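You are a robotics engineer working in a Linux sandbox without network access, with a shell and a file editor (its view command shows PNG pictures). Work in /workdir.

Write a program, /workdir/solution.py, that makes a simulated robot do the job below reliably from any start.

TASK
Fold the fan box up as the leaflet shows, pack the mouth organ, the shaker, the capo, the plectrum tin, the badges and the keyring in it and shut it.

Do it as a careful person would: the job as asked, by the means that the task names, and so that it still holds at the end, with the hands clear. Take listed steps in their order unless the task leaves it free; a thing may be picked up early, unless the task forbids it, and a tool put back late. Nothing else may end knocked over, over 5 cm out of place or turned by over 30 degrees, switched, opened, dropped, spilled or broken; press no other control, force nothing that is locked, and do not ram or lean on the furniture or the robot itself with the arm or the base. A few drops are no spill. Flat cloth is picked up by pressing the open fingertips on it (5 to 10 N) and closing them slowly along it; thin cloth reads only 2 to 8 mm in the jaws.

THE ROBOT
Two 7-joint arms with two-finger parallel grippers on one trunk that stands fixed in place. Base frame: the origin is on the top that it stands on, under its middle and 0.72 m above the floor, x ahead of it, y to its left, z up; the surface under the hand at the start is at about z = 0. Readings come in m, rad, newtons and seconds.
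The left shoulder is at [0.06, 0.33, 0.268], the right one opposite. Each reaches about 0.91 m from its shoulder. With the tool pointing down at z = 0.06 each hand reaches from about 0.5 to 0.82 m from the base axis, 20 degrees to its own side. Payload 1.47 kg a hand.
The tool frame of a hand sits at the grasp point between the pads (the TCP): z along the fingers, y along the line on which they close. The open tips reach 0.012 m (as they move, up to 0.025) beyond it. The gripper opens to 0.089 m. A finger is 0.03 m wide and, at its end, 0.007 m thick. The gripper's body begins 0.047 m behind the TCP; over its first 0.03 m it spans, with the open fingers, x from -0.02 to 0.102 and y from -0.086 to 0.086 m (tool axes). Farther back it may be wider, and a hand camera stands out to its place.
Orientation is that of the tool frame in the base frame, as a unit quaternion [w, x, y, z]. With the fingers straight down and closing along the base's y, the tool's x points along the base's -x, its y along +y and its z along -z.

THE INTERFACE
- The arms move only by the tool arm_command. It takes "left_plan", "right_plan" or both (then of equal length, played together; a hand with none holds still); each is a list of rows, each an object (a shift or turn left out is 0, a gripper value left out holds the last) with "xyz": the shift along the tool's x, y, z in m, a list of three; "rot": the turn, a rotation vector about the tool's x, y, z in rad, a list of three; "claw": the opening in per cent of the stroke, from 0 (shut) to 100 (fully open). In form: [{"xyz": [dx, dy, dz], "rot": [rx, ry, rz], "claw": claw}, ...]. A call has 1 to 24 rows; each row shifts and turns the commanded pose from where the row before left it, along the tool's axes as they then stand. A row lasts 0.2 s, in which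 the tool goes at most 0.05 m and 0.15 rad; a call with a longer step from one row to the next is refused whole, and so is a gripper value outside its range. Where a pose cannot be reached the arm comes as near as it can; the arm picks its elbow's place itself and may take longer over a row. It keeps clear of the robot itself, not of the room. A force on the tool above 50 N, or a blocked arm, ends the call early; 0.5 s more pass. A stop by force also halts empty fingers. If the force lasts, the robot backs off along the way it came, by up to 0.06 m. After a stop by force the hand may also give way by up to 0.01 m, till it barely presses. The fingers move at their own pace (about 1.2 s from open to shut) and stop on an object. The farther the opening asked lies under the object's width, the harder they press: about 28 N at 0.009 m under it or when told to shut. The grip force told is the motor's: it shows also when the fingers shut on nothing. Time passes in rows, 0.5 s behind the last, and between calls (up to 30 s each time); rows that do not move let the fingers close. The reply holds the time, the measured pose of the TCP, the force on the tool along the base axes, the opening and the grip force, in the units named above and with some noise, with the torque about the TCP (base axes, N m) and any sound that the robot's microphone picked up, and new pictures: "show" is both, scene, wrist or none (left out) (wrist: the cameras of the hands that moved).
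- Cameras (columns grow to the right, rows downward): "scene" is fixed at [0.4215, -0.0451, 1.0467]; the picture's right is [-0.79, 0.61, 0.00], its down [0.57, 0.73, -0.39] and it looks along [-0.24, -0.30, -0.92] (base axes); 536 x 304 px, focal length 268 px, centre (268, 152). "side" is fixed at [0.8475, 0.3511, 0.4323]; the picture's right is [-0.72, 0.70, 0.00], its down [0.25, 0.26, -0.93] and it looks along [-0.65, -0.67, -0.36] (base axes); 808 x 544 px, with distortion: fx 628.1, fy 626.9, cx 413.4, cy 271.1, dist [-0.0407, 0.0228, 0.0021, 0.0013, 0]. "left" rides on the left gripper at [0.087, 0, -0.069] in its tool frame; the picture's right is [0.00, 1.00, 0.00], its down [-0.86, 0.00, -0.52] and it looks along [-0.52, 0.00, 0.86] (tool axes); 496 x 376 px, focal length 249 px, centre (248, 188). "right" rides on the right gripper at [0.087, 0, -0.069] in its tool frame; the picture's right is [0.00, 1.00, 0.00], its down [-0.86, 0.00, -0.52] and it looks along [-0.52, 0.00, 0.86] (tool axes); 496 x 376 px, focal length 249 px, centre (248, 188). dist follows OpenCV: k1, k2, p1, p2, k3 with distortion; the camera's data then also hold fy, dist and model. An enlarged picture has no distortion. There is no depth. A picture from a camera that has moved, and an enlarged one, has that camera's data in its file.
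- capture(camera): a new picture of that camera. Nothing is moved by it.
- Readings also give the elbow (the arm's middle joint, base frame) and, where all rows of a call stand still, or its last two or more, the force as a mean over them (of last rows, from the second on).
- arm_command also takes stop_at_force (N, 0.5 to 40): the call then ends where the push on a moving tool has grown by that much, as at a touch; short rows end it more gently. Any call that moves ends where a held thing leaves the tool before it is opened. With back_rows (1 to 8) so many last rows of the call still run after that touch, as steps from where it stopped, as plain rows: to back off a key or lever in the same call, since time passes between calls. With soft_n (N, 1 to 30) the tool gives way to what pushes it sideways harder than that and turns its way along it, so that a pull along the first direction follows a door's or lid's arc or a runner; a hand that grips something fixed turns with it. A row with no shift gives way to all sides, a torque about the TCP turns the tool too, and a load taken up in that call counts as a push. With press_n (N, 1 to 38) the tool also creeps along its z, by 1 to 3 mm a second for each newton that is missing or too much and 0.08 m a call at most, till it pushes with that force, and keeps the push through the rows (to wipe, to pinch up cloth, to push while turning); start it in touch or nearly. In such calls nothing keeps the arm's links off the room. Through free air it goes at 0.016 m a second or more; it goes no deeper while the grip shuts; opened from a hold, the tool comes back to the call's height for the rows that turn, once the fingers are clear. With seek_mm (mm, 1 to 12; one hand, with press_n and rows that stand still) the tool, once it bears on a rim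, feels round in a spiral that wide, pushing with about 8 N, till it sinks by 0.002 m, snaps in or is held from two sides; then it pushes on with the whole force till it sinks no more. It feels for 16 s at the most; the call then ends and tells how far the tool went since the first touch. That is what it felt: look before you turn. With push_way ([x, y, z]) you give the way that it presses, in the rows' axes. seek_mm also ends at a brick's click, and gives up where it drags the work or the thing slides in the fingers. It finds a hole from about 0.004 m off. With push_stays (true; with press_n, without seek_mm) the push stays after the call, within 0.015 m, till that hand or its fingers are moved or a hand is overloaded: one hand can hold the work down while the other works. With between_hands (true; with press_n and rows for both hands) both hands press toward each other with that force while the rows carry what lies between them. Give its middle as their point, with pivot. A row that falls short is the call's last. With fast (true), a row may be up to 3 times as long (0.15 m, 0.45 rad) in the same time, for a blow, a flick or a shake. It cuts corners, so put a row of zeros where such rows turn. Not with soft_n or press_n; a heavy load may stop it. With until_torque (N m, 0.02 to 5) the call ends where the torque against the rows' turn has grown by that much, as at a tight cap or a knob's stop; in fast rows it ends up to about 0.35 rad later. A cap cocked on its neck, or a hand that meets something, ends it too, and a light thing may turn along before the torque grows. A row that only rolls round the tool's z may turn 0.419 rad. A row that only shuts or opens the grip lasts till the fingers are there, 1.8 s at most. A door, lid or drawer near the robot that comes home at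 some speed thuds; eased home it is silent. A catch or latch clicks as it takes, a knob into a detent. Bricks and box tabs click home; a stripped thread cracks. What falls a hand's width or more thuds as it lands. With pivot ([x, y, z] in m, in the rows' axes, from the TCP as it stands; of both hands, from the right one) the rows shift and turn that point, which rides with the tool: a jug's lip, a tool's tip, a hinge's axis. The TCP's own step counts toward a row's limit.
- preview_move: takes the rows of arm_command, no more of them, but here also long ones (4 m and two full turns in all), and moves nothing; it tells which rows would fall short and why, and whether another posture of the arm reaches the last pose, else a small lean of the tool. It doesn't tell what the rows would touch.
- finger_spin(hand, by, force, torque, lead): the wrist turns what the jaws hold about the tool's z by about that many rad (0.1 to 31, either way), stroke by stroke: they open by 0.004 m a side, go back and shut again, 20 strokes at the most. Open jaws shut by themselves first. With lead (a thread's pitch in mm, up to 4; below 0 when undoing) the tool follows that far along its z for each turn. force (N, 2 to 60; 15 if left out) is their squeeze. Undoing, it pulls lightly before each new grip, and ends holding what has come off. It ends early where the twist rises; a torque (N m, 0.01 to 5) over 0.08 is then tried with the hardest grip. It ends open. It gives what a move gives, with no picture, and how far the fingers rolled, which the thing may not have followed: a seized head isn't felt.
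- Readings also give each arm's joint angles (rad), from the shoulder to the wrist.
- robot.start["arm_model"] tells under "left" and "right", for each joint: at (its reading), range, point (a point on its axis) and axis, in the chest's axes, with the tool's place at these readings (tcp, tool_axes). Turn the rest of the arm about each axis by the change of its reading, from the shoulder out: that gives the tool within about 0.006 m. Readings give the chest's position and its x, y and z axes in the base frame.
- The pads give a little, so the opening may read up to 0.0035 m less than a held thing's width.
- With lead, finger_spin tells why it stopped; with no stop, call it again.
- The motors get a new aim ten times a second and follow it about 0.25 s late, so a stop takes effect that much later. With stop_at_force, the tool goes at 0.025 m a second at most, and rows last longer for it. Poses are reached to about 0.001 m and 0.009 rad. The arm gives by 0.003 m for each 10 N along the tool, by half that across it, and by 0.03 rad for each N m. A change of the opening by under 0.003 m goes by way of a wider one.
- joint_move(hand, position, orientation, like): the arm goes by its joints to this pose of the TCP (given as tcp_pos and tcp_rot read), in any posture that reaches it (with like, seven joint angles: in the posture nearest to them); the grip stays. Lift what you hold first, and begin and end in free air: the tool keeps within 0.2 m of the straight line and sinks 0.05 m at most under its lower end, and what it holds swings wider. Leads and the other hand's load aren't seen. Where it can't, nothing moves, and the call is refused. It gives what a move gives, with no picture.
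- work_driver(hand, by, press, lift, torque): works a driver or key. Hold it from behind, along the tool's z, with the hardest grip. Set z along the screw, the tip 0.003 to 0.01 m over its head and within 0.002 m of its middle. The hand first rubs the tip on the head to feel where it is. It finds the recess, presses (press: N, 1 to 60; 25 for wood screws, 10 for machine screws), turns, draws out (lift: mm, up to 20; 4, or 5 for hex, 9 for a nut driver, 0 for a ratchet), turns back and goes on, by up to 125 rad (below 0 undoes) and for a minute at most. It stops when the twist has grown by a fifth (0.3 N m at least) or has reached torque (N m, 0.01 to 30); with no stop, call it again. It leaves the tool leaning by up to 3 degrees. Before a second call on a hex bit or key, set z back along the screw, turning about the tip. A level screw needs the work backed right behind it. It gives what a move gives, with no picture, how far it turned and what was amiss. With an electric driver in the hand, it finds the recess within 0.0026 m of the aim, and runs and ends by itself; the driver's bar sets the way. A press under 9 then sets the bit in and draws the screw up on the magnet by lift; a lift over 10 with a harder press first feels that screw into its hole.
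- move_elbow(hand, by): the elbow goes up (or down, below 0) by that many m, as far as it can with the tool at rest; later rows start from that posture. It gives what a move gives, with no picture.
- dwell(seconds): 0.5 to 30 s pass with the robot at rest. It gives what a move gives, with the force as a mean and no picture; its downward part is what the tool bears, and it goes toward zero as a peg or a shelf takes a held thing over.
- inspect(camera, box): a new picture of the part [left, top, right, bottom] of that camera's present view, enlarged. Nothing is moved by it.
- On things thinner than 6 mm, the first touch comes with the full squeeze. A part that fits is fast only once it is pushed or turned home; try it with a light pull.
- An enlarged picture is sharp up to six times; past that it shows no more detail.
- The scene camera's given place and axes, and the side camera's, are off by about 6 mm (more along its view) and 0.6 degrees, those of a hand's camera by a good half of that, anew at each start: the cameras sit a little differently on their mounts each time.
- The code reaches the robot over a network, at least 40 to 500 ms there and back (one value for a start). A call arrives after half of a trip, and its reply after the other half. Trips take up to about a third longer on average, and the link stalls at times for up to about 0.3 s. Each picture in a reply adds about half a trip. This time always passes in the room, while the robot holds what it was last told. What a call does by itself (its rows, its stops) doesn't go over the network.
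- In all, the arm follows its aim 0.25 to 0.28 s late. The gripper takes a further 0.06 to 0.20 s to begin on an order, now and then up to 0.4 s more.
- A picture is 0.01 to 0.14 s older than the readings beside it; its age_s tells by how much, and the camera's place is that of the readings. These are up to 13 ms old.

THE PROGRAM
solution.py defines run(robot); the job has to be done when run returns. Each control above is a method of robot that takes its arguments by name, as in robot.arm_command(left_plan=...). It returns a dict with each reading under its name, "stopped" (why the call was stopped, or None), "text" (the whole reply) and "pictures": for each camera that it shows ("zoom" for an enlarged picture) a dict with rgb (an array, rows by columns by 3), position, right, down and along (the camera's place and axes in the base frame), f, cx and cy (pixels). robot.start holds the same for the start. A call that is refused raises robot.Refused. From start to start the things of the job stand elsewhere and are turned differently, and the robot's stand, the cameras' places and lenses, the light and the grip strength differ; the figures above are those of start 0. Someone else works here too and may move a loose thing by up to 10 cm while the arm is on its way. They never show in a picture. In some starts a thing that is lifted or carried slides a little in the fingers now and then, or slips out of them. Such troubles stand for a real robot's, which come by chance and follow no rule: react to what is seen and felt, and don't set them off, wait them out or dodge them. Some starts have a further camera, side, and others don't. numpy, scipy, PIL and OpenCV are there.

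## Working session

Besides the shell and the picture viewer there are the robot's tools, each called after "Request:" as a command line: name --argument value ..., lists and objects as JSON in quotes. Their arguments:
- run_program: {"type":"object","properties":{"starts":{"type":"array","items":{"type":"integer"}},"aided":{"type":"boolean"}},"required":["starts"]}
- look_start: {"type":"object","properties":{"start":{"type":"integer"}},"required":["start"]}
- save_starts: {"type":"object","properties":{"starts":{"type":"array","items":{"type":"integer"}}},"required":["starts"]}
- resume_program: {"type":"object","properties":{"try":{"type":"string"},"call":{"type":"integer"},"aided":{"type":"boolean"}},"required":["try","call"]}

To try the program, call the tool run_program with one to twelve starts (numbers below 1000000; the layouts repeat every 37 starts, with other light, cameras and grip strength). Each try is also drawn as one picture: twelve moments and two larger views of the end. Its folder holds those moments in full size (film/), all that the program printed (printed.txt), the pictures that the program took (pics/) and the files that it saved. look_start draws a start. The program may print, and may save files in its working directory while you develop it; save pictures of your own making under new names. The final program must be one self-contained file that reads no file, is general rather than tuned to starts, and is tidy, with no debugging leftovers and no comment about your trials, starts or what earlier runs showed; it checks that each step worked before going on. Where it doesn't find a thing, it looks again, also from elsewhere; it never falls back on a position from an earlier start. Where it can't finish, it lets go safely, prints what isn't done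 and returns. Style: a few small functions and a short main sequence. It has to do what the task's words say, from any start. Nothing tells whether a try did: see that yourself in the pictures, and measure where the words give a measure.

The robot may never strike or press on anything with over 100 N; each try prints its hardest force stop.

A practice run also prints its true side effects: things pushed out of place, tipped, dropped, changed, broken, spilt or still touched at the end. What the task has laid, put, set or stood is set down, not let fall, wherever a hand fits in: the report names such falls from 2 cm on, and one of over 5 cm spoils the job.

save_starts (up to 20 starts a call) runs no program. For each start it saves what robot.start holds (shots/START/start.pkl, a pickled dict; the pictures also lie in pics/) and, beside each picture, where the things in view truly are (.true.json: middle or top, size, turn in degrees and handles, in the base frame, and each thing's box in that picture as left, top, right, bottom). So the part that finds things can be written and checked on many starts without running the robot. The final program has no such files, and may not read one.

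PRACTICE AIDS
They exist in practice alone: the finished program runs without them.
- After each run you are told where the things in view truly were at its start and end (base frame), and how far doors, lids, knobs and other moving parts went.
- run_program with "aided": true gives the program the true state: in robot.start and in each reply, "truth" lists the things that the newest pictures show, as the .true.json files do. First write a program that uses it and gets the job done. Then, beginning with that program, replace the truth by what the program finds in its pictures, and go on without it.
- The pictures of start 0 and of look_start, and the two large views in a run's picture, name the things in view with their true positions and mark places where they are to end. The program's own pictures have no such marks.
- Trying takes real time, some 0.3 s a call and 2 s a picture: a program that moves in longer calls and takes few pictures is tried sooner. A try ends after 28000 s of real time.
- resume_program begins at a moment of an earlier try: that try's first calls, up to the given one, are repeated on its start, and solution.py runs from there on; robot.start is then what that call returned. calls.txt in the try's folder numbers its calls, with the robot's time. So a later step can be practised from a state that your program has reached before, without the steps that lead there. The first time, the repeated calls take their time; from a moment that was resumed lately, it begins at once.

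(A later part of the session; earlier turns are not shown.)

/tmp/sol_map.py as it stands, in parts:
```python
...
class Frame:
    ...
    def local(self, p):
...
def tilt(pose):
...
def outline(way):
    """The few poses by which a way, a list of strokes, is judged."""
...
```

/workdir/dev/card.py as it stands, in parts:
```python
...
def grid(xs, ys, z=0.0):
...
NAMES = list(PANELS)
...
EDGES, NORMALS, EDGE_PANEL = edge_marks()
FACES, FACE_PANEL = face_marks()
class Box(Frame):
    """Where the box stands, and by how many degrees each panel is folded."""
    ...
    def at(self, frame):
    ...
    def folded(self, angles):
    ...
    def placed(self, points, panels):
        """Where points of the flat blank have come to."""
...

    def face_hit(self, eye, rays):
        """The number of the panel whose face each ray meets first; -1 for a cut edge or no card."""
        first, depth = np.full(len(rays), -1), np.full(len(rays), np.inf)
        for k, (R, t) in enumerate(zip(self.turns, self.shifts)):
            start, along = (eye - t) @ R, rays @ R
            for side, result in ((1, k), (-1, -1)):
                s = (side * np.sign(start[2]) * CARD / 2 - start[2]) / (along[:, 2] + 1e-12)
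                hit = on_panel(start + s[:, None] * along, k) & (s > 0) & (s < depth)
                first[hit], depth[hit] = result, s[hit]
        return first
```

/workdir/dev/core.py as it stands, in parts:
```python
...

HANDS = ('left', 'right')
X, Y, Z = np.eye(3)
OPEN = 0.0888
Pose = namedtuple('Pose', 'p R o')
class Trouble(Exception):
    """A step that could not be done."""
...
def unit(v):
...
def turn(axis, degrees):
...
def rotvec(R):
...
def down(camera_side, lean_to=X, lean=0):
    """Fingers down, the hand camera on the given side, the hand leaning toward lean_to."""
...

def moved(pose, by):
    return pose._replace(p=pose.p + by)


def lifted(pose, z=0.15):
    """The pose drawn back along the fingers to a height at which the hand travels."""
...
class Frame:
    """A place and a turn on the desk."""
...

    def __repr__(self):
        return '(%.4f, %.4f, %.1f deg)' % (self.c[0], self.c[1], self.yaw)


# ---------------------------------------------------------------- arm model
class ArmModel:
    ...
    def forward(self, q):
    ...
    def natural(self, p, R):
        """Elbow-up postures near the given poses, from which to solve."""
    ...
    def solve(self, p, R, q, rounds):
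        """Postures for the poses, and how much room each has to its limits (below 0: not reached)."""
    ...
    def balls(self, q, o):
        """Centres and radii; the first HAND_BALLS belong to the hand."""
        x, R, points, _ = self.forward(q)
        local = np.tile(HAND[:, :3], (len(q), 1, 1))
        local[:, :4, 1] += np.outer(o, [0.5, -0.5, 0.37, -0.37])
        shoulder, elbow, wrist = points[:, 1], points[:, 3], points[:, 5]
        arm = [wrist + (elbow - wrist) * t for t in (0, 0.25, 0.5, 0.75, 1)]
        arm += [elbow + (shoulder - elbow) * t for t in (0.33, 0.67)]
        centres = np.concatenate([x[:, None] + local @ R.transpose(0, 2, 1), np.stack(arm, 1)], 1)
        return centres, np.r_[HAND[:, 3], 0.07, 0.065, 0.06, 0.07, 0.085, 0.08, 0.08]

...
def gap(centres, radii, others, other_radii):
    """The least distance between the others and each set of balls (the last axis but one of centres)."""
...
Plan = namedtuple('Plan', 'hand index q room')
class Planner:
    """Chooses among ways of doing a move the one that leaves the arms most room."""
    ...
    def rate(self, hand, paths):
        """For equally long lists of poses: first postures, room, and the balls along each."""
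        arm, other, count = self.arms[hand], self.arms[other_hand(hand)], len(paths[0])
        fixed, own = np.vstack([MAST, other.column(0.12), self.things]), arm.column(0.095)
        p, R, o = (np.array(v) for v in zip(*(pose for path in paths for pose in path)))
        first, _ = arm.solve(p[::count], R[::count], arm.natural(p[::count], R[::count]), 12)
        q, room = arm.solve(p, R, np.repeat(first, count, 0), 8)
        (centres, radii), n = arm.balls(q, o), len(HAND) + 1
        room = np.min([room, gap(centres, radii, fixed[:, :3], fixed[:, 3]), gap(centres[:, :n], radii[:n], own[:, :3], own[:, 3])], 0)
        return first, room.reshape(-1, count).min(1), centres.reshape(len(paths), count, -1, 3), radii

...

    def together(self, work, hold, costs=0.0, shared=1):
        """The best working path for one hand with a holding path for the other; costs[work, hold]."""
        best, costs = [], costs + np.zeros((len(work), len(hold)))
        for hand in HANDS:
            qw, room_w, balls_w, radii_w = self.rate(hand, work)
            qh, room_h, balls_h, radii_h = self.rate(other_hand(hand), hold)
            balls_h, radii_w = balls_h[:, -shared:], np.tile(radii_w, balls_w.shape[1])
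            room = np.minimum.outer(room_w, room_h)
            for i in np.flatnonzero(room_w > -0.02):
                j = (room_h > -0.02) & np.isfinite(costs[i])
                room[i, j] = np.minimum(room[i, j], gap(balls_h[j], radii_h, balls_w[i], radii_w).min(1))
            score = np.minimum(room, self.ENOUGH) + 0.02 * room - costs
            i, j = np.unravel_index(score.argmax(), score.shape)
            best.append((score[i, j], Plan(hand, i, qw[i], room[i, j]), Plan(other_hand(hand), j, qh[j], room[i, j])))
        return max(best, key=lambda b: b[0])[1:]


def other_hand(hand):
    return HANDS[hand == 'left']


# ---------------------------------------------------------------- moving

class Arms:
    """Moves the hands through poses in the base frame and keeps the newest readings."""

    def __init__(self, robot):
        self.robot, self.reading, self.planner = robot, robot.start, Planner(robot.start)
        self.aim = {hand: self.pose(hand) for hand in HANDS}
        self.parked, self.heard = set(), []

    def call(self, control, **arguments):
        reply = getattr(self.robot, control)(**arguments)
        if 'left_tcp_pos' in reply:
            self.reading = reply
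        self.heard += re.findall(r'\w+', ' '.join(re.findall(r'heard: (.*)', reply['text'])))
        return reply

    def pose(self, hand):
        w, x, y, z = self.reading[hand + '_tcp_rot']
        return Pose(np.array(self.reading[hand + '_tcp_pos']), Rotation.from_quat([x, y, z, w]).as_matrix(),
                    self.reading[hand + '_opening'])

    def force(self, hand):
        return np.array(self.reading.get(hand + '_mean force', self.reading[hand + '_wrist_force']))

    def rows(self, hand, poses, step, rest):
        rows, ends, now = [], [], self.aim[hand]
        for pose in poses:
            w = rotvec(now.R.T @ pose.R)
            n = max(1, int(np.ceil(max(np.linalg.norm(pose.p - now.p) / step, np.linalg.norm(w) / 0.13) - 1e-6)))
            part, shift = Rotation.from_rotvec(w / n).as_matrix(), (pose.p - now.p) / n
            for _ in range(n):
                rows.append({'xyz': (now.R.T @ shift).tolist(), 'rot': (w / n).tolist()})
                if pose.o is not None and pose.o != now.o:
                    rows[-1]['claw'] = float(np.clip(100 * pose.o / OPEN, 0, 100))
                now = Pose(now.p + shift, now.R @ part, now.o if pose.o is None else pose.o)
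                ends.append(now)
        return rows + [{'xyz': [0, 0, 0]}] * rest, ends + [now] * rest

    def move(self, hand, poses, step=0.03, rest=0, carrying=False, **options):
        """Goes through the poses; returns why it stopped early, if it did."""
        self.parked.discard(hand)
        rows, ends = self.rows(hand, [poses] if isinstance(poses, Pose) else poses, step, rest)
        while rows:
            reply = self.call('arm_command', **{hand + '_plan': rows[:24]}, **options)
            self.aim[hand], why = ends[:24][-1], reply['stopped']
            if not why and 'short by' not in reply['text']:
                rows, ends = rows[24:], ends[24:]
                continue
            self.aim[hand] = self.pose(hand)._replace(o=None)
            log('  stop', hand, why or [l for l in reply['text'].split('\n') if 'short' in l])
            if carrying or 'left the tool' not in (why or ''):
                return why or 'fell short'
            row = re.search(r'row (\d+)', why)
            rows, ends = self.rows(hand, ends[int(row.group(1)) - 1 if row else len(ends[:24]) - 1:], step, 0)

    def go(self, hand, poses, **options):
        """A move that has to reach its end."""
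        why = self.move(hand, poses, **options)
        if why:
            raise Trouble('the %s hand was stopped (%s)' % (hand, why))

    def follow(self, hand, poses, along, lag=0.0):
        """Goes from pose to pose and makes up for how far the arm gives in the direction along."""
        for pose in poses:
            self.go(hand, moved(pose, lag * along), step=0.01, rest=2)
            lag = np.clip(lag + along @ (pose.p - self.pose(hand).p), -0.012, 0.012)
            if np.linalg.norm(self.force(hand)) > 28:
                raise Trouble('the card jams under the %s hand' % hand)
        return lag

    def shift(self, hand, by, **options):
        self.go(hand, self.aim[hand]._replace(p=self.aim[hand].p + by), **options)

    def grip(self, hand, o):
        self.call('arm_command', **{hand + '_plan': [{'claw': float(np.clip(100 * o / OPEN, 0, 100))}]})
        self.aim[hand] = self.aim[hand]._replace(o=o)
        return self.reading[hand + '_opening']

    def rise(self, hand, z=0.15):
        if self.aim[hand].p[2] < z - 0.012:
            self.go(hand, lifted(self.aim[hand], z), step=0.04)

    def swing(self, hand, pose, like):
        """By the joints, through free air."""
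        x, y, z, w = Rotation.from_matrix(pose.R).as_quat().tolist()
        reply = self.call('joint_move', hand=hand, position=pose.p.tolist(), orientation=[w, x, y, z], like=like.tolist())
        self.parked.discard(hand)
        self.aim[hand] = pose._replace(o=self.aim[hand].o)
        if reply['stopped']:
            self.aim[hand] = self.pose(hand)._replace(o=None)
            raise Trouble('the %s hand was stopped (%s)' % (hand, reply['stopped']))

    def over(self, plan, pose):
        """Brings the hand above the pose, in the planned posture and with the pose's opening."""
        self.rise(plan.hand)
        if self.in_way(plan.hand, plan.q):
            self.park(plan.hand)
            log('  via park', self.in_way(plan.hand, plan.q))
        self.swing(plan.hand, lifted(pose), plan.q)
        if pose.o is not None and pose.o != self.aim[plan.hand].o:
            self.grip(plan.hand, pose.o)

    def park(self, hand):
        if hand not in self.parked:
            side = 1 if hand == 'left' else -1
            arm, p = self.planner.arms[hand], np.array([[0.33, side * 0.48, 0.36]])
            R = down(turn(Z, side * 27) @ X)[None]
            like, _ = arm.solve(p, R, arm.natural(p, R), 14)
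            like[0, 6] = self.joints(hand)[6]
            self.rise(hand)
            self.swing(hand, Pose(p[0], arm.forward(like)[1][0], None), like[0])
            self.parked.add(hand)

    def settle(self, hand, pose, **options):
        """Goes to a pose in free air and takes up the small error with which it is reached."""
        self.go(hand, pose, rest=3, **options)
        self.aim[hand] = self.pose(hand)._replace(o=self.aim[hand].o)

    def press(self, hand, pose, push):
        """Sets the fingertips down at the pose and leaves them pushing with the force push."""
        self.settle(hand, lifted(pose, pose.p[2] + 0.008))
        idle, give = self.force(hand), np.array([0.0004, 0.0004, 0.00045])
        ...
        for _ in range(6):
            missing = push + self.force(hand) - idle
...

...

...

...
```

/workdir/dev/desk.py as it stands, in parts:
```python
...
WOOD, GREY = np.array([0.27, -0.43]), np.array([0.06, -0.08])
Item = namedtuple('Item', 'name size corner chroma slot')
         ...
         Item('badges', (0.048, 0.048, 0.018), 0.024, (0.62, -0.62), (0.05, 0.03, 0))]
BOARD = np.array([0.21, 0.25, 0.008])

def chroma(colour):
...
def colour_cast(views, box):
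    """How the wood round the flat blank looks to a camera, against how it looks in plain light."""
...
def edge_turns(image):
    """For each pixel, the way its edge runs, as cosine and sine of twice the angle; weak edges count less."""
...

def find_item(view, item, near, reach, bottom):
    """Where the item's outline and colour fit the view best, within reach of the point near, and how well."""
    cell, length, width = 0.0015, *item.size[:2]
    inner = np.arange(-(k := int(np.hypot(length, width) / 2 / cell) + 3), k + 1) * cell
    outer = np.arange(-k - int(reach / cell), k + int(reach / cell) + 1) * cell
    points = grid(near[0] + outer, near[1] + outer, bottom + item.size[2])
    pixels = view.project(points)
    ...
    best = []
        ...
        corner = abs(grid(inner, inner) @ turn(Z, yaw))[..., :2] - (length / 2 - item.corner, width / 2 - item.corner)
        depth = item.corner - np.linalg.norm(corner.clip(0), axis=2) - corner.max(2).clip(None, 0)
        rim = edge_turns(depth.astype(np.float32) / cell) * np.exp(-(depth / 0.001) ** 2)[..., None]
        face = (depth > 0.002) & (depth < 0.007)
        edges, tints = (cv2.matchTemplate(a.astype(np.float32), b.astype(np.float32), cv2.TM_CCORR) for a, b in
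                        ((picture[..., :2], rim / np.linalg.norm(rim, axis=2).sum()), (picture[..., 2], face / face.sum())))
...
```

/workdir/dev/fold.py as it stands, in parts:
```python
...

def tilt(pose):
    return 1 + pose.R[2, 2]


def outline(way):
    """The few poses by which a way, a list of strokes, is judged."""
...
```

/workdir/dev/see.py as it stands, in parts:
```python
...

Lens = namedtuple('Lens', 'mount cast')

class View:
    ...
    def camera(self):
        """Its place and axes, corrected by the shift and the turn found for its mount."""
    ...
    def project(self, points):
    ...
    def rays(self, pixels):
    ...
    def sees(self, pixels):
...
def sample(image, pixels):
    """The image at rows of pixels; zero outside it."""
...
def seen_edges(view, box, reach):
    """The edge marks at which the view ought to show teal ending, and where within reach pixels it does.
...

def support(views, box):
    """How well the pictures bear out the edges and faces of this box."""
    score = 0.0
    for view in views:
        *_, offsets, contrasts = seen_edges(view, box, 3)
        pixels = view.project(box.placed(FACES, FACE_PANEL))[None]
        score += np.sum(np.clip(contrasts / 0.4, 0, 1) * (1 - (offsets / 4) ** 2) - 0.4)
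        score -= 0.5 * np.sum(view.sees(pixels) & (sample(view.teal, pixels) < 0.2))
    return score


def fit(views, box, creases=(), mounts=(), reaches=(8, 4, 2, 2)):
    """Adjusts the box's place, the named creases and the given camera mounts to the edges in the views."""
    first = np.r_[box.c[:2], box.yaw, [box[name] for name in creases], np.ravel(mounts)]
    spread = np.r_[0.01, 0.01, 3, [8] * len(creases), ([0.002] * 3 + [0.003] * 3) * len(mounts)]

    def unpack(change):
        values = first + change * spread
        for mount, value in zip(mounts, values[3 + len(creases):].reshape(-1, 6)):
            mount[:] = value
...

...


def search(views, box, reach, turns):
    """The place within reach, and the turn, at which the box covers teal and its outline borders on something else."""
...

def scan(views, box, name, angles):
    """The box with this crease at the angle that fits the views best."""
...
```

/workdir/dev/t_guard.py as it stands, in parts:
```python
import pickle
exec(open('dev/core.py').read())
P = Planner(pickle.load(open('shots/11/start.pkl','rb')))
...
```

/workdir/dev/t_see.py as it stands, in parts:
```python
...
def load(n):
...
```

```bash
cd /workdir; python3 - <<'E'
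s=open('dev/core.py').read()
head='''"""Folds the fan box as its leaflet shows, packs the six gifts in it and shuts it.

The hand cameras fit a jointed model of the box to its edges before and after every step. One hand holds
the card down while the other folds, and the box is slid to where both arms have room for the next step.
"""
import re
from collections import namedtuple
from contextlib import contextmanager
from functools import partial

import cv2
import numpy as np
from scipy.optimize import least_squares
from scipy.spatial.distance import cdist
from scipy.spatial.transform import Rotation

'''
s=head+s[s.index("HANDS = ("):]
s=s.replace('''

    def __repr__(self):
        return '(%.4f, %.4f, %.1f deg)' % (self.c[0], self.c[1], self.yaw)''','''

    def toward(self, goal, count):
        """Frames on the way from this one to the goal, both included."""
        turned = (goal.yaw - self.yaw + 180) % 360 - 180
        return [Frame(*(self.c + (goal.c - self.c) * t)[:2], self.yaw + turned * t) for t in np.linspace(0, 1, count)]''')
s=s.replace('''def moved(pose, by):''','''def tilt(pose):
    return 1 + pose.R[2, 2]


def moved(pose, by):''')
old=s[s.index("    def together("):s.index("def other_hand")]
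new='''    def together(self, work, hold, costs=0.0, shared=1):
        """The best working path for one hand with a holding path for the other; costs[work, hold].
        The holding hand is in the last shared poses of its path during the work. Stretched arms give way
        under load, so a long reach counts as little room."""
        best, costs = [], costs + np.zeros((len(work), len(hold)))
        for hand in HANDS:
            (qw, room_w, balls_w, radii), (qh, room_h, balls_h, _) = self.rate(hand, work), self.rate(other_hand(hand), hold)
            reach_w, reach_h = (np.linalg.norm(balls[:, -1, 0, :2] - self.arms[h].foot[:2], axis=1)
                                for balls, h in ((balls_w, hand), (balls_h, other_hand(hand))))
            room = np.minimum.outer(np.minimum(room_w, 0.32 - reach_w / 2), np.minimum(room_h, 0.32 - reach_h / 2))
            for i in np.flatnonzero(room.max(1) > 0):
                j = (room[i] > 0) & (costs[i] < 1)
                between = gap(balls_h[j, -shared:], radii, balls_w[i], np.tile(radii, balls_w.shape[1]))
                room[i, j] = np.minimum(room[i, j], between.min(1))
            room[costs >= 1] = -1
            score = np.minimum(room, self.ENOUGH) + 0.02 * room - costs
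            i, j = np.unravel_index(score.argmax(), score.shape)
            best.append((score[i, j], Plan(hand, i, qw[i], room[i, j]), Plan(other_hand(hand), j, qh[j], room[i, j])))
        return max(best, key=lambda b: b[0])[1:]


'''
s=s.replace(old,new).replace("np.repeat(first, count, 0), 8)","np.repeat(first, count, 0), 10)").replace("the first HAND_BALLS belong to the hand","those of the hand come first")
s=s[:s.index("class Arms:")]+'''class Arms:
    """Moves the hands through poses in the base frame and keeps the newest readings."""

    def __init__(self, robot):
        self.robot, self.reading, self.planner = robot, robot.start, Planner(robot.start)
        self.aim = {hand: self.pose(hand) for hand in HANDS}
        self.height, self.parked, self.heard = 0.15, set(), []

    def call(self, control, **arguments):
        try:
            reply = getattr(self.robot, control)(**arguments)
        except self.robot.Refused as refusal:
            raise Trouble('%s was refused (%s)' % (control, refusal))
        if 'left_tcp_pos' in reply:
            self.reading = reply
        self.heard += re.findall(r'\\w+', ' '.join(re.findall(r'heard: (.*)', reply['text'])))
        return reply

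    def pose(self, hand):
        w, x, y, z = self.reading[hand + '_tcp_rot']
        return Pose(np.array(self.reading[hand + '_tcp_pos']), Rotation.from_quat([x, y, z, w]).as_matrix(),
                    self.reading[hand + '_opening'])

    def force(self, hand):
        return np.array(self.reading.get(hand + '_mean force', self.reading[hand + '_wrist_force']))

    def joints(self, hand):
        return np.array(self.reading[hand + '_joint angles'])

    def balls(self, hand):
        centres, radii = self.planner.arms[hand].balls(self.joints(hand)[None], [self.pose(hand).o])
        return np.c_[centres[0], radii]

    def to_shoulder(self, hand):
        return unit((self.planner.arms[hand].foot - self.aim[hand].p) * [1, 1, 0])

    def rows(self, hand, poses, step, rest):
        rows, ends, now = [], [], self.aim[hand]
        for pose in poses:
            w = rotvec(now.R.T @ pose.R)
            n = max(1, int(np.ceil(max(np.linalg.norm(pose.p - now.p) / step, np.linalg.norm(w) / 0.13) - 1e-6)))
            part, shift = Rotation.from_rotvec(w / n).as_matrix(), (pose.p - now.p) / n
            for _ in range(n):
                rows.append({'xyz': (now.R.T @ shift).tolist(), 'rot': (w / n).tolist()})
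                if pose.o is not None and pose.o != now.o:
                    rows[-1]['claw'] = float(np.clip(100 * pose.o / OPEN, 0, 100))
                now = Pose(now.p + shift, now.R @ part, now.o if pose.o is None else pose.o)
                ends.append(now)
        return rows + [{'xyz': [0, 0, 0]}] * rest, ends + [now] * rest

    def move(self, hand, poses, step=0.03, rest=0, carrying=False, **options):
        """Goes through the poses; returns why it stopped early, if it did."""
        self.parked.discard(hand)
        rows, ends = self.rows(hand, [poses] if isinstance(poses, Pose) else poses, step, rest)
        while rows:
            reply = self.call('arm_command', **{hand + '_plan': rows[:24]}, **options)
            self.aim[hand], why = ends[:24][-1], reply['stopped']
            if not why and 'short by' not in reply['text']:
                rows, ends = rows[24:], ends[24:]
                continue
            self.aim[hand] = self.pose(hand)._replace(o=None)
            if carrying or 'left the tool' not in (why or ''):
                return why or 'fell short'
            row = re.search(r'row (\\d+)', why)
            rows, ends = self.rows(hand, ends[int(row.group(1)) - 1 if row else len(ends[:24]) - 1:], step, 0)

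    def go(self, hand, poses, **options):
        """A move that has to reach its end."""
        why = self.move(hand, poses, **options)
        if why:
            raise Trouble('the %s hand was stopped (%s)' % (hand, why))

    def shift(self, hand, by, **options):
        self.go(hand, moved(self.aim[hand], by), **options)

    def settle(self, hand, pose):
        """Goes to a pose in free air and takes up the small error with which it is reached."""
        self.go(hand, pose, rest=3)
        self.aim[hand] = self.pose(hand)._replace(o=self.aim[hand].o)

    def follow(self, hand, poses, along):
        """Goes from pose to pose and makes up for how far the arm gives in the direction along."""
        lag = 0.0
        for pose in poses:
            self.go(hand, moved(pose, lag * along), step=0.01, rest=2)
            lag = np.clip(lag + along @ (pose.p - self.pose(hand).p), -0.012, 0.012)
            if np.linalg.norm(self.force(hand)) > 28:
                raise Trouble('the card jams under the %s hand' % hand)

    def press(self, hand, pose, push):
        """Sets the fingertips down at the pose and leaves them pushing with the force push."""
        self.settle(hand, lifted(pose, pose.p[2] + 0.008))
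        idle, give = self.force(hand), np.array([0.0004, 0.0004, 0.00045])
        self.go(hand, [pose, moved(pose, give * push * 0.9 - self.to_shoulder(hand) * push[2] * 0.00013)], step=0.0025, rest=2)
        for _ in range(6):
            missing = push + self.force(hand) - idle
            if np.linalg.norm(missing) < 3 - 0.1 * push[2]:
                return
            self.shift(hand, np.clip(give * missing, -0.007, 0.007), step=0.0025, rest=2)
        raise Trouble('the %s hand finds no hold on the card' % hand)

    def grip(self, hand, o):
        self.call('arm_command', **{hand + '_plan': [{'claw': float(np.clip(100 * o / OPEN, 0, 100))}]})
        self.aim[hand] = self.aim[hand]._replace(o=o)
        return self.reading[hand + '_opening']

    @contextmanager
    def pinching(self, hand, release):
        """Holds the card between the fingers and lets go again, come what may."""
        try:
            if self.grip(hand, 0) < 0.0012:
                raise Trouble('the %s hand missed the card' % hand)
            yield
        finally:
            self.grip(hand, release)

    def rise(self, hand):
        """Draws the hand back along its fingers, or else straight up, to the height of travel."""
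        if self.aim[hand].p[2] < self.height - 0.012 and self.move(hand, lifted(self.aim[hand], self.height), step=0.04):
            self.move(hand, moved(self.aim[hand], max(0, self.height - self.aim[hand].p[2]) * Z))

    def swing(self, hand, pose, like):
        """By the joints, through free air."""
        x, y, z, w = Rotation.from_matrix(pose.R).as_quat().tolist()
        reply = self.call('joint_move', hand=hand, position=pose.p.tolist(), orientation=[w, x, y, z], like=like.tolist())
        self.parked.discard(hand)
        self.aim[hand] = pose._replace(o=self.aim[hand].o)
        if reply['stopped']:
            self.aim[hand] = self.pose(hand)._replace(o=None)
            raise Trouble('the %s hand was stopped (%s)' % (hand, reply['stopped']))

    def park(self, hand):
        if hand not in self.parked:
            side = 1 if hand == 'left' else -1
            arm, p = self.planner.arms[hand], np.array([[0.33, side * 0.48, 0.36]])
            R = down(turn(Z, side * 27) @ X)[None]
            like, _ = arm.solve(p, R, arm.natural(p, R), 14)
            self.rise(hand)
            like[0, 6] = self.joints(hand)[6].clip(-2.8, 2.8)
            self.swing(hand, Pose(p[0], arm.forward(like)[1][0], None), like[0])
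            self.parked.add(hand)

    def in_way(self, hand, q, balls):
        """Whether any of the balls lies where the arm passes on its way to the posture q."""
        way = np.linspace(self.joints(hand), q, 16)
        centres, radii = self.planner.arms[hand].balls(way, np.full(len(way), self.pose(hand).o))
        gaps = gap(centres, radii, balls[:, :3], balls[:, 3])
        return gaps.min() < min(0.004, gaps[0] - 0.002)

    def travel(self, hand, pose, q, other_holds=False):
        """Brings the hand to a pose in free air, in a posture like q and with the pose's opening."""
        arm, other = self.planner.arms[hand], other_hand(hand)
        q = arm.solve(pose.p[None], pose.R[None], q[None], 4)[0][0]
        self.rise(hand)
        if not other_holds and self.in_way(hand, q, self.balls(other)):
            self.park(other)
        if self.in_way(hand, q, np.vstack([self.balls(other), self.planner.things])):
            self.park(hand)
        self.swing(hand, pose, q)
        if pose.o is not None and pose.o != self.aim[hand].o:
            self.grip(hand, pose.o)

    def over(self, plan, pose, other_holds=False):
        self.travel(plan.hand, lifted(pose, self.height), plan.q, other_holds)
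'''
open('dev/core.py','w').write(s)

s=open('dev/see.py').read()
old=s[s.index("def support("):s.index("def fit(")]
new='''def support(views, box):
    """How well the pictures bear out the edges and the faces of this box."""
    score = 0.0
    for view in views:
        *_, offsets, contrasts = seen_edges(view, box, 3)
        score += np.sum(np.clip(contrasts / 0.4, 0, 1) * (1 - (offsets / 4) ** 2) - 0.4)
        pixels = grid(np.arange(5, view.teal.shape[1], 10), np.arange(5, view.teal.shape[0], 10)).reshape(1, -1, 3)[..., :2]
        covered = (box.face_hit(view.camera()[0], view.rays(pixels[0])) >= 0) & view.sees(pixels)[0]
        score += 0.5 * np.sum(np.sign(sample(view.teal, pixels)[0, covered] - 0.25))
    return score


def agreement(views, box, reach=3):
    """The share of the box's edges that the views show where they belong."""
    contrasts = np.concatenate([seen_edges(view, box, reach)[-1] for view in views])
    return (np.sum(contrasts > 0.2) + 5) / (len(contrasts) + 10)


'''
s=s.replace(old,new)
s=s[:s.index("def scan(")]+'''def find_box(views, box):
    """The box, folded as given, wherever the views show most teal."""
    teal = sum(view.sees(pixels) & (sample(view.teal, pixels) > 0.3) for view in views for pixels in [view.project(DESK)])
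    i, j = np.unravel_index(cv2.blur((teal > 0).astype(np.float32), (50, 50)).argmax(), teal.shape)
    box = search(views, box.at(Frame(*DESK[i, j, :2], 0)), 0.16, range(0, 360, 8))
    return fit(views, search(views, box, 0.02, range(-6, 7, 2)), reaches=(12, 6, 3))


def find_folds(views, box, choices):
    """From each list of choices the folds that fit the views best; then all are adjusted together."""
    box = fit(views, box, reaches=(12, 6))
    for options in choices:
        likely = sorted((box.folded(option) for option in [{}] + options), key=partial(support, views))[-3:]
        box = max((fit(views, one, list(options[0]), reaches=(8, 4, 2)) for one in likely), key=partial(support, views))
    return fit(views, box, [name for name in NAMES if abs(box[name]) > 3], reaches=(4, 2, 2))


def angles(name, first, last, step=6):
    return [{name: angle} for angle in range(first, last + 1, step)]


def crossed(some, others):
    return [{**one, **other} for one in some for other in others]
'''
s=s.replace("Lens = namedtuple('Lens', 'mount cast')","""CELL = 0.005
DESK = grid(np.arange(-0.2, 0.75, CELL), np.arange(-0.85, 0.85, CELL))
Lens = namedtuple('Lens', 'mount cast')""")
open('dev/see.py','w').write(s)
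E
cat >> dev/desk.py <<'E'


def signed_distance(mask):
    """How deep each cell lies in the mask; below zero outside it."""
    inside, outside = (cv2.distanceTransform(m.astype(np.uint8), cv2.DIST_L2, 5) for m in (mask, ~mask))
    return CELL * (np.minimum(inside, 200) - np.minimum(outside, 200))


def solid(mask, cells):
    """The mask without parts narrower than so many cells."""
    return cv2.morphologyEx(mask.astype(np.uint8), cv2.MORPH_OPEN, np.ones((cells, cells), np.uint8))


def contours(mask):
    return sorted(cv2.findContours(mask, cv2.RETR_EXTERNAL, cv2.CHAIN_APPROX_NONE)[0], key=cv2.contourArea)


def filled(corners):
    return cv2.fillConvexPoly(np.zeros(DESK.shape[:2], np.uint8), np.round(corners).astype(np.int32), 1) > 0


class Desk:
    """Where the desk ends, and where the gift board and the leaflets stand on it."""

    def __init__(self, views, box):
        seen, wood = np.zeros((2, *DESK.shape[:2]), bool)
        for view in views:
            pixels = view.project(DESK)
            colour = chroma(sample(cv2.blur(view.colour, (3, 3)), pixels)) - view.lens.cast
            seen |= view.sees(pixels)
            wood |= view.sees(pixels) & (np.linalg.norm(colour - WOOD, axis=2) < 0.15)
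        blank = cdist(DESK.reshape(-1, 3), box.points()).min(1).reshape(seen.shape) < 0.016
        patches = [c for c in contours(solid(wood, 5)) if cv2.contourArea(c) * CELL ** 2 > 0.03]
        self.top = signed_distance(filled(cv2.convexHull(np.vstack(patches))))
        things = contours(solid((self.top > 0.01) & seen & ~wood & ~blank, 4))
        board = min(things, key=lambda c: np.linalg.norm(np.sort(cv2.minAreaRect(c)[1]) * CELL - BOARD[:2]))
        self.board = signed_distance(filled(cv2.boxPoints(cv2.minAreaRect(board))))
        self.board_middle = DESK[self.board > 0].mean(0)
        self.board_balls = np.array([[*p, 0.033] for p in DESK[::7, ::7][self.board[::7, ::7] > 0.01]])
        sheets = [c for c in things if c is not board and cv2.contourArea(c) * CELL ** 2 > 0.004]
        self.taken = np.max([self.board] + [signed_distance(filled(cv2.convexHull(c))) for c in sheets], 0)
        feet = [DESK[i, j] for c in sheets for j, i in c[::6, 0]]
        self.sheet_balls = np.array([[x + np.sign(x) * z / 2, y, z, 0.02] for x, y, _ in feet if 0 < x < 0.62
                                     for z in np.arange(0.02, 0.28, 0.04)]).reshape(-1, 4)

    @staticmethod
    def depth(field, points):
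        """How deep the points lie in the top, the board or what is taken."""
        cells = np.round((np.asarray(points) - DESK[0, 0])[..., :2] / CELL).astype(int).clip(0, np.array(field.shape) - 1)
        return field[cells[..., 0], cells[..., 1]]
E
python3 - <<'E'
s=open('/workdir/dev/card.py').read()
s=s.replace('''    def face_hit(''','''    def points(self):
        return np.vstack([self.placed(FACES, FACE_PANEL), self.placed(EDGES, EDGE_PANEL)])

    def face_hit(''')
open('/workdir/dev/card.py','w').write(s)
E
cat > /tmp/d.py <<'E'
exec(open('/workdir/dev/t_see.py').read().split("if __name__")[0])
rows=[]
for n in (0, 2, 4, 8, 10, 11, 15, 18):
    shots, mounts, truth = load(n); t = truth['fan box']; views = [s['view'] for s in shots][:-1]
    t0=time.time(); box=find_box(views[:4],Box(0,0,0)); t1=time.time()
    box=fit(views,box,mounts=list(mounts.values()),reaches=(8,4,2,2))
    for h in HANDS:
        vs=[s['view'] for s in shots if s['hand']==h]; vs[0].lens.cast[:]=colour_cast(vs,box)
    d=Desk(views,box); pickle.dump((d.__dict__,[*box.c[:2],box.yaw],truth),open('/tmp/desk%d.pkl'%n,'wb'))
    print(n,box.c.round(3),round(box.yaw,1),t['centre'],t['yaw'],round(agreement(views,box),2),d.board_middle.round(3),truth['gift board']['centre'],len(d.sheet_balls),len(d.board_balls),'edge %.3f'%DESK[d.top>0][:,0].max(),'%.1f %.1f'%(t1-t0,time.time()-t1))
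    im=np.dstack([(d.top>0)*150,(d.taken>0)*200,(d.board>0)*250]).astype(np.uint8)
    c=np.round((box.points()-DESK[0,0])[:,:2]/CELL).astype(int); im[c[:,0],c[:,1]]=255
    rows.append(im[::-1,::-1])
Image.fromarray(np.vstack([np.hstack(rows[i:i+4]) for i in range(0,8,4)])).save('/tmp/desk.png')
E
OMP_NUM_THREADS=1 python3 /tmp/d.py
```

```text
0 [ 0.315 -0.146  0.   ] 61.1 [0.315, -0.147, 0.002] 61.0 0.96 [ 0.247 -0.535  0.   ] [0.245, -0.533, 0.004] 0 36 edge 0.510 7.3 3.8
2 [0.267 0.19  0.   ] 10.5 [0.267, 0.189, 0.002] 11.0 0.96 [ 0.269 -0.258  0.   ] [0.265, -0.264, 0.004] 77 40 edge 0.470 7.6 3.8
4 [0.216 0.154 0.   ] 206.3 [0.215, 0.153, 0.002] -154.0 0.96 [0.125 0.568 0.   ] [0.123, 0.56, 0.004] 434 38 edge 0.695 7.1 4.5
8 [0.159 0.135 0.   ] 352.8 [0.159, 0.137, 0.002] -7.0 0.95 [ 0.268 -0.263  0.   ] [0.265, -0.264, 0.004] 91 37 edge 0.465 7.3 3.6
10 [0.211 0.159 0.   ] 166.1 [0.21, 0.159, 0.002] 166.0 0.95 [0.177 0.598 0.   ] [0.174, 0.591, 0.004] 280 37 edge 0.715 7.1 3.9
11 [0.256 0.014 0.   ] 9.2 [0.255, 0.014, 0.002] 9.0 0.97 [ 0.283 -0.423  0.   ] [0.277, -0.427, 0.004] 0 37 edge 0.435 7.3 4.1
15 [0.066 0.158 0.   ] 177.0 [0.068, 0.158, 0.002] 177.0 0.93 [0.285 0.581 0.   ] [0.281, 0.578, 0.004] 217 38 edge 0.685 7.2 4.0
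18 [ 0.161 -0.131  0.   ] 6.7 [0.163, -0.13, 0.002] 7.0 0.96 [ 0.108 -0.596  0.   ] [0.107, -0.6, 0.004] 0 37 edge 0.360 7.2 3.9
```

View /tmp/desk.png

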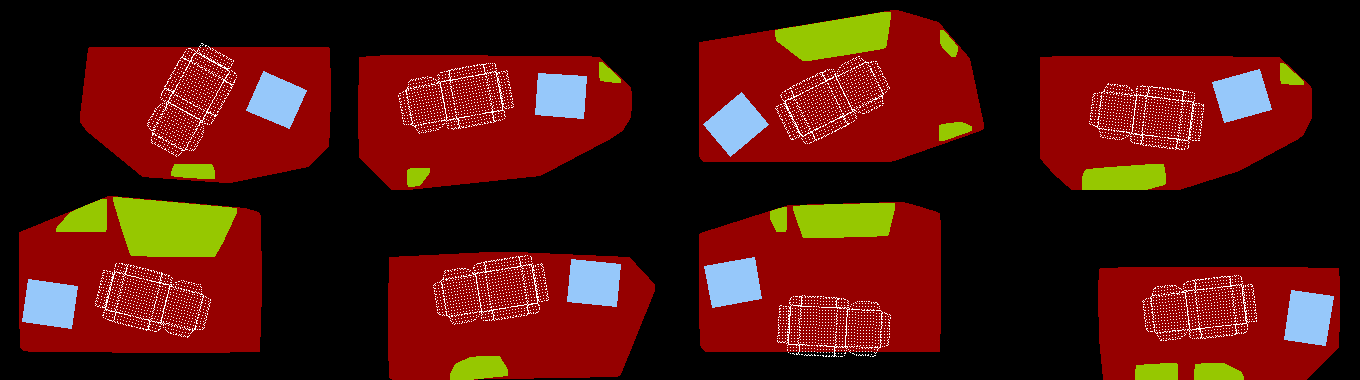

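```bash
cd /workdir; python3 - <<'E'
s=open('/workdir/dev/desk.py').read()
s=s.replace("np.zeros((2, *DESK.shape[:2]), bool)","np.zeros((2, *DESK.shape[:2]))").replace("seen |= view","seen += view").replace("wood |= view","wood += view")
s=s.replace("""        blank = cdist(DESK.reshape(-1, 3), box.points()).min(1).reshape(seen.shape) < 0.016
""","""        seen, wood = seen > 0, wood > 0.55 * seen
        blank = cdist(DESK.reshape(-1, 3), box.points()[::2]).min(1).reshape(seen.shape) < 0.02
""")
s=s.replace("filled(cv2.convexHull(np.vstack(patches)))","filled(cv2.boxPoints(cv2.minAreaRect(np.vstack(patches))))")
s=s.replace("np.linalg.norm(colour - WOOD, axis=2) < 0.15","np.linalg.norm(colour - WOOD, axis=2) < 0.18")
open('/workdir/dev/desk.py','w').write(s)
E
OMP_NUM_THREADS=1 python3 /tmp/d.py
```

```text
0 [ 0.315 -0.146  0.   ] 61.1 [0.315, -0.147, 0.002] 61.0 0.96 [ 0.277 -0.537  0.   ] [0.245, -0.533, 0.004] 217 50 edge 0.510 6.5 2.2
2 [0.267 0.19  0.   ] 10.5 [0.267, 0.189, 0.002] 11.0 0.96 [ 0.269 -0.26   0.   ] [0.265, -0.264, 0.004] 231 41 edge 0.480 4.8 1.9
4 [0.216 0.154 0.   ] 206.3 [0.215, 0.153, 0.002] -154.0 0.96 [0.12  0.557 0.   ] [0.123, 0.56, 0.004] 875 43 edge 0.745 5.1 2.3
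8 [0.159 0.135 0.   ] 352.8 [0.159, 0.137, 0.002] -7.0 0.95 [ 0.265 -0.263  0.   ] [0.265, -0.264, 0.004] 224 39 edge 0.465 5.4 2.7
10 [0.211 0.159 0.   ] 166.1 [0.21, 0.159, 0.002] 166.0 0.95 [0.18  0.595 0.   ] [0.174, 0.591, 0.004] 336 38 edge 0.725 5.9 2.9
11 [0.256 0.014 0.   ] 9.2 [0.255, 0.014, 0.002] 9.0 0.97 [ 0.3  -0.42  0.  ] [0.277, -0.427, 0.004] 252 42 edge 0.415 5.7 2.8
15 [0.066 0.158 0.   ] 177.0 [0.068, 0.158, 0.002] 177.0 0.93 [0.282 0.581 0.   ] [0.281, 0.578, 0.004] 686 40 edge 0.685 5.0 2.0
18 [ 0.161 -0.131  0.   ] 6.7 [0.163, -0.13, 0.002] 7.0 0.96 [ 0.108 -0.595  0.   ] [0.107, -0.6, 0.004] 0 37 edge 0.360 5.7 2.8
```

View /tmp/desk.png

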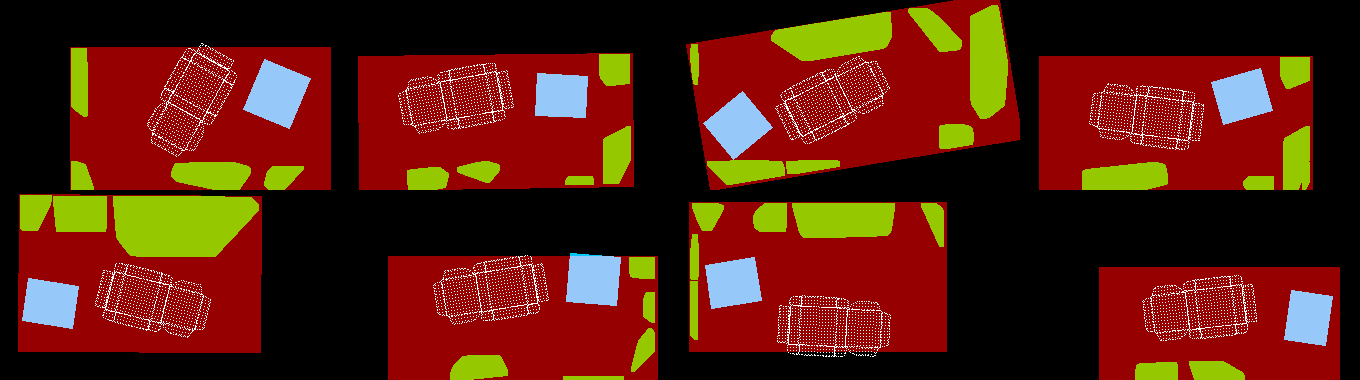

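```bash
cd /workdir; python3 - <<'E'
s=open('/workdir/dev/desk.py').read()
old=s[s.index("        seen, wood = np.zeros"):s.index("        self.top =")]
new='''        seen, light = np.zeros(DESK.shape[:2], bool), np.zeros(DESK.shape[:2])
        for view in views:
            pixels = view.project(DESK)
            colour = sample(cv2.blur(view.colour, (3, 3)), pixels)
            wooden = np.linalg.norm(chroma(colour) - view.lens.cast - WOOD, axis=2) < 0.15
            seen |= view.sees(pixels)
            light = np.maximum(light, view.sees(pixels) * wooden * np.exp(colour[..., 1]))
        wood, lit = light > 0, light > 0.45 * np.percentile(light[light > 0], 75)
        blank = cdist(DESK.reshape(-1, 3), box.points()[::2]).min(1).reshape(seen.shape) < 0.02
        patches = [c for c in contours(solid(lit, 5)) if cv2.contourArea(c) * CELL ** 2 > 0.03]
'''
s=s.replace(old,new)
open('/workdir/dev/desk.py','w').write(s)
E
OMP_NUM_THREADS=1 python3 /tmp/d.py
```

```text
0 [ 0.315 -0.146  0.   ] 61.1 [0.315, -0.147, 0.002] 61.0 0.96 [ 0.247 -0.535  0.   ] [0.245, -0.533, 0.004] 0 36 edge 0.510 8.4 2.9
2 [0.267 0.19  0.   ] 10.5 [0.267, 0.189, 0.002] 11.0 0.96 [ 0.269 -0.258  0.   ] [0.265, -0.264, 0.004] 0 40 edge 0.480 7.0 3.0
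4 [0.216 0.154 0.   ] 206.3 [0.215, 0.153, 0.002] -154.0 0.96 [0.125 0.568 0.   ] [0.123, 0.56, 0.004] 273 38 edge 0.690 6.7 3.4
8 [0.159 0.135 0.   ] 352.8 [0.159, 0.137, 0.002] -7.0 0.95 [ 0.268 -0.263  0.   ] [0.265, -0.264, 0.004] 0 37 edge 0.460 8.0 3.0
10 [0.211 0.159 0.   ] 166.1 [0.21, 0.159, 0.002] 166.0 0.95 [0.177 0.598 0.   ] [0.174, 0.591, 0.004] 336 37 edge 0.720 7.7 2.9
11 [0.256 0.014 0.   ] 9.2 [0.255, 0.014, 0.002] 9.0 0.97 [ 0.283 -0.423  0.   ] [0.277, -0.427, 0.004] 0 37 edge 0.415 6.1 3.2
15 [0.066 0.158 0.   ] 177.0 [0.068, 0.158, 0.002] 177.0 0.93 [0.285 0.581 0.   ] [0.281, 0.578, 0.004] 287 38 edge 0.685 7.1 3.2
18 [ 0.161 -0.131  0.   ] 6.7 [0.163, -0.13, 0.002] 7.0 0.96 [-0.16  -0.147  0.   ] [0.107, -0.6, 0.004] 119 21 edge 0.360 6.8 3.1
```

View /tmp/desk.png

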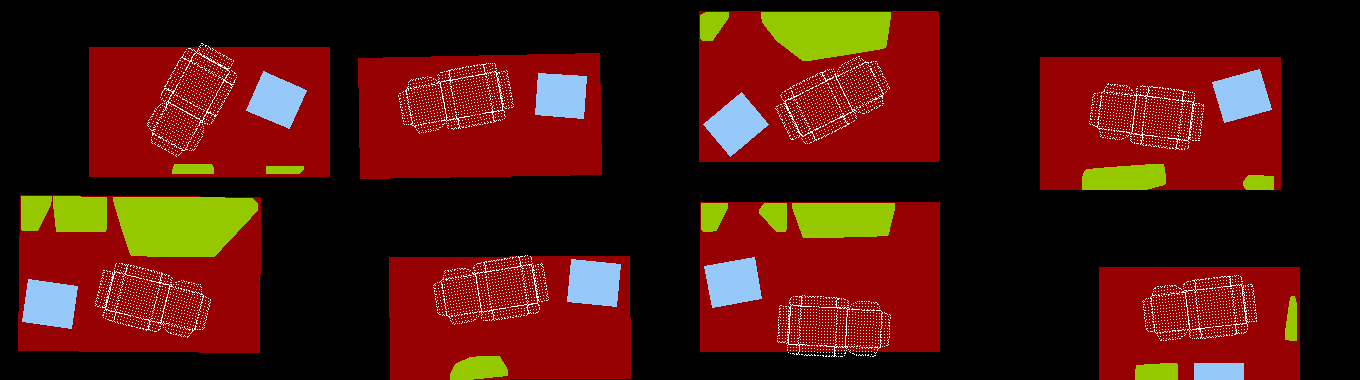

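```bash
cd /workdir; python3 - <<'E'
s=open('/workdir/dev/desk.py').read()
s=s.replace("BOARD = np.array([0.21, 0.25, 0.008])","BOARD = Item('board', (0.25, 0.21, 0.008), 0.001, (0.02, -0.03), None)")
s=s.replace("def find_item(view, item, near, reach, bottom):","def find_item(view, item, near, reach, bottom, cell=0.0015):")
s=s.replace("""    cell, length, width = 0.0015, *item.size[:2]
    inner = np.arange(-(k := int(np.hypot(length, width) / 2 / cell) + 3), k + 1) * cell
    outer = np.arange(-k - int(reach / cell), k + int(reach / cell) + 1) * cell
""","""    length, width, height = item.size
    k = int(np.hypot(length, width) / 2 / cell) + 3
    inner, outer = (np.arange(-n, n + 1) * cell for n in (k, k + int(reach / cell)))
""").replace("bottom + item.size[2])","bottom + height)")
s=s.replace("""        depth = item.corner - np.linalg.norm(corner.clip(0), axis=2) - corner.max(2).clip(None, 0)
        rim = edge_turns(depth.astype(np.float32) / cell) * np.exp(-(depth / 0.001) ** 2)[..., None]
        face = (depth > 0.002) & (depth < 0.007)
""","""        depth = (item.corner - np.linalg.norm(corner.clip(0), axis=2) - corner.max(2).clip(None, 0)) / cell
        rim, face = edge_turns(depth.astype(np.float32)) * np.exp(-2.2 * depth ** 2)[..., None], abs(depth - 3) < 1.7
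""")
old=s[s.index("def contours("):s.index("    @staticmethod")]
new='''def patches(mask, narrowest, area):
    """The outlines, in cells, of the mask's larger parts."""
    solid = cv2.morphologyEx(mask.astype(np.uint8), cv2.MORPH_OPEN, np.ones([round(narrowest / CELL)] * 2, np.uint8))
    return [c for c in cv2.findContours(solid, cv2.RETR_EXTERNAL, cv2.CHAIN_APPROX_NONE)[0] if cv2.contourArea(c) * CELL ** 2 > area]


def filled(outlines):
    return cv2.drawContours(np.zeros(DESK.shape[:2], np.uint8), outlines, -1, 1, cv2.FILLED) > 0


def find_board(views):
    score, frame = max((find_item(view, BOARD, view.camera()[0], 0.3, 0, 0.004) for view in views), key=lambda b: b[0])
    return frame if score > 0.35 else None


class Desk:
    """How deep each spot lies in the desk's top, in the gift board, and in the board or a standing leaflet."""

    def __init__(self, views, box, board):
        seen, light = np.zeros(DESK.shape[:2], bool), np.zeros(DESK.shape[:2])
        for view in views:
            pixels = view.project(DESK)
            colour = sample(cv2.blur(view.colour, (3, 3)), pixels)
            wood = np.linalg.norm(chroma(colour) - view.lens.cast - WOOD, axis=2) < 0.15
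            seen |= view.sees(pixels)
            light = np.maximum(light, view.sees(pixels) * wood * np.exp(colour[..., 1]))
        lit = filled(patches(light > 0.45 * np.percentile(light[light > 0], 75), 0.025, 0.03))
        rows, columns = (np.flatnonzero(lit.sum(axis) * CELL > 0.08) for axis in (1, 0))
        top = np.zeros_like(lit)
        top[rows[0]:rows[-1] + 1, columns[0]:columns[-1] + 1] = True
        self.top, self.middle_of_board = signed_distance(top), board.c
        self.board = signed_distance((abs(board.local(DESK)) < np.array(BOARD.size) / 2).all(2))
        blank = cdist(DESK.reshape(-1, 3), box.points()[::2]).min(1).reshape(seen.shape) < 0.02
        sheets = patches((self.top > 0.015) & (self.board < -0.03) & seen & (light == 0) & ~blank, 0.03, 0.004)
        self.taken = np.maximum(self.board, signed_distance(filled(sheets)))
        feet = [DESK[i, j] for outline in sheets for j, i in outline[::6, 0]]
        self.sheet_balls = np.array([[x + z / 2, y, z, 0.02] for x, y, _ in feet if 0.1 < x < 0.62
                                     for z in np.arange(0.02, 0.28, 0.04)]).reshape(-1, 4)
        self.board_balls = np.array([[*p, 0.033] for p in DESK[::7, ::7][self.board[::7, ::7] > 0.01]])

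'''
s=s.replace(old,new)
s=s.replace(s[s.index("def solid("):s.index("def patches(")],"")
open('/workdir/dev/desk.py','w').write(s)
s=open('/tmp/d.py').read()
s=s.replace("d=Desk(views,box);","print([round(float(find_item(v, BOARD, v.camera()[0], 0.3, 0, 0.004)[0]),2) for v in views[:4]]); d=Desk(views,box,find_board(views[:4]));").replace("board_middle","middle_of_board")
open('/tmp/d.py','w').write(s)
E
OMP_NUM_THREADS=1 python3 /tmp/d.py
```

```text
[0.12, 0.15, 0.56, 0.14]
0 [ 0.315 -0.146  0.   ] 61.1 [0.315, -0.147, 0.002] 61.0 0.96 [ 0.247 -0.532  0.   ] [0.245, -0.533, 0.004] 0 36 edge 0.510 12.1 12.1
[0.17, 0.22, 0.27, 0.33]Traceback (most recent call last):
  File "/tmp/d.py", line 9, in <module>
    print([round(float(find_item(v, BOARD, v.camera()[0], 0.3, 0, 0.004)[0]),2) for v in views[:4]]); d=Desk(views,box,find_board(views[:4])); pickle.dump((d.__dict__,[*box.c[:2],box.yaw],truth),open('/tmp/desk%d.pkl'%n,'wb'))
                                                                                                        ~~~~^^^^^^^^^^^^^^^^^^^^^^^^^^^^^^^^^
  File "<string>", line 93, in __init__
AttributeError: 'NoneType' object has no attribute 'c'
```

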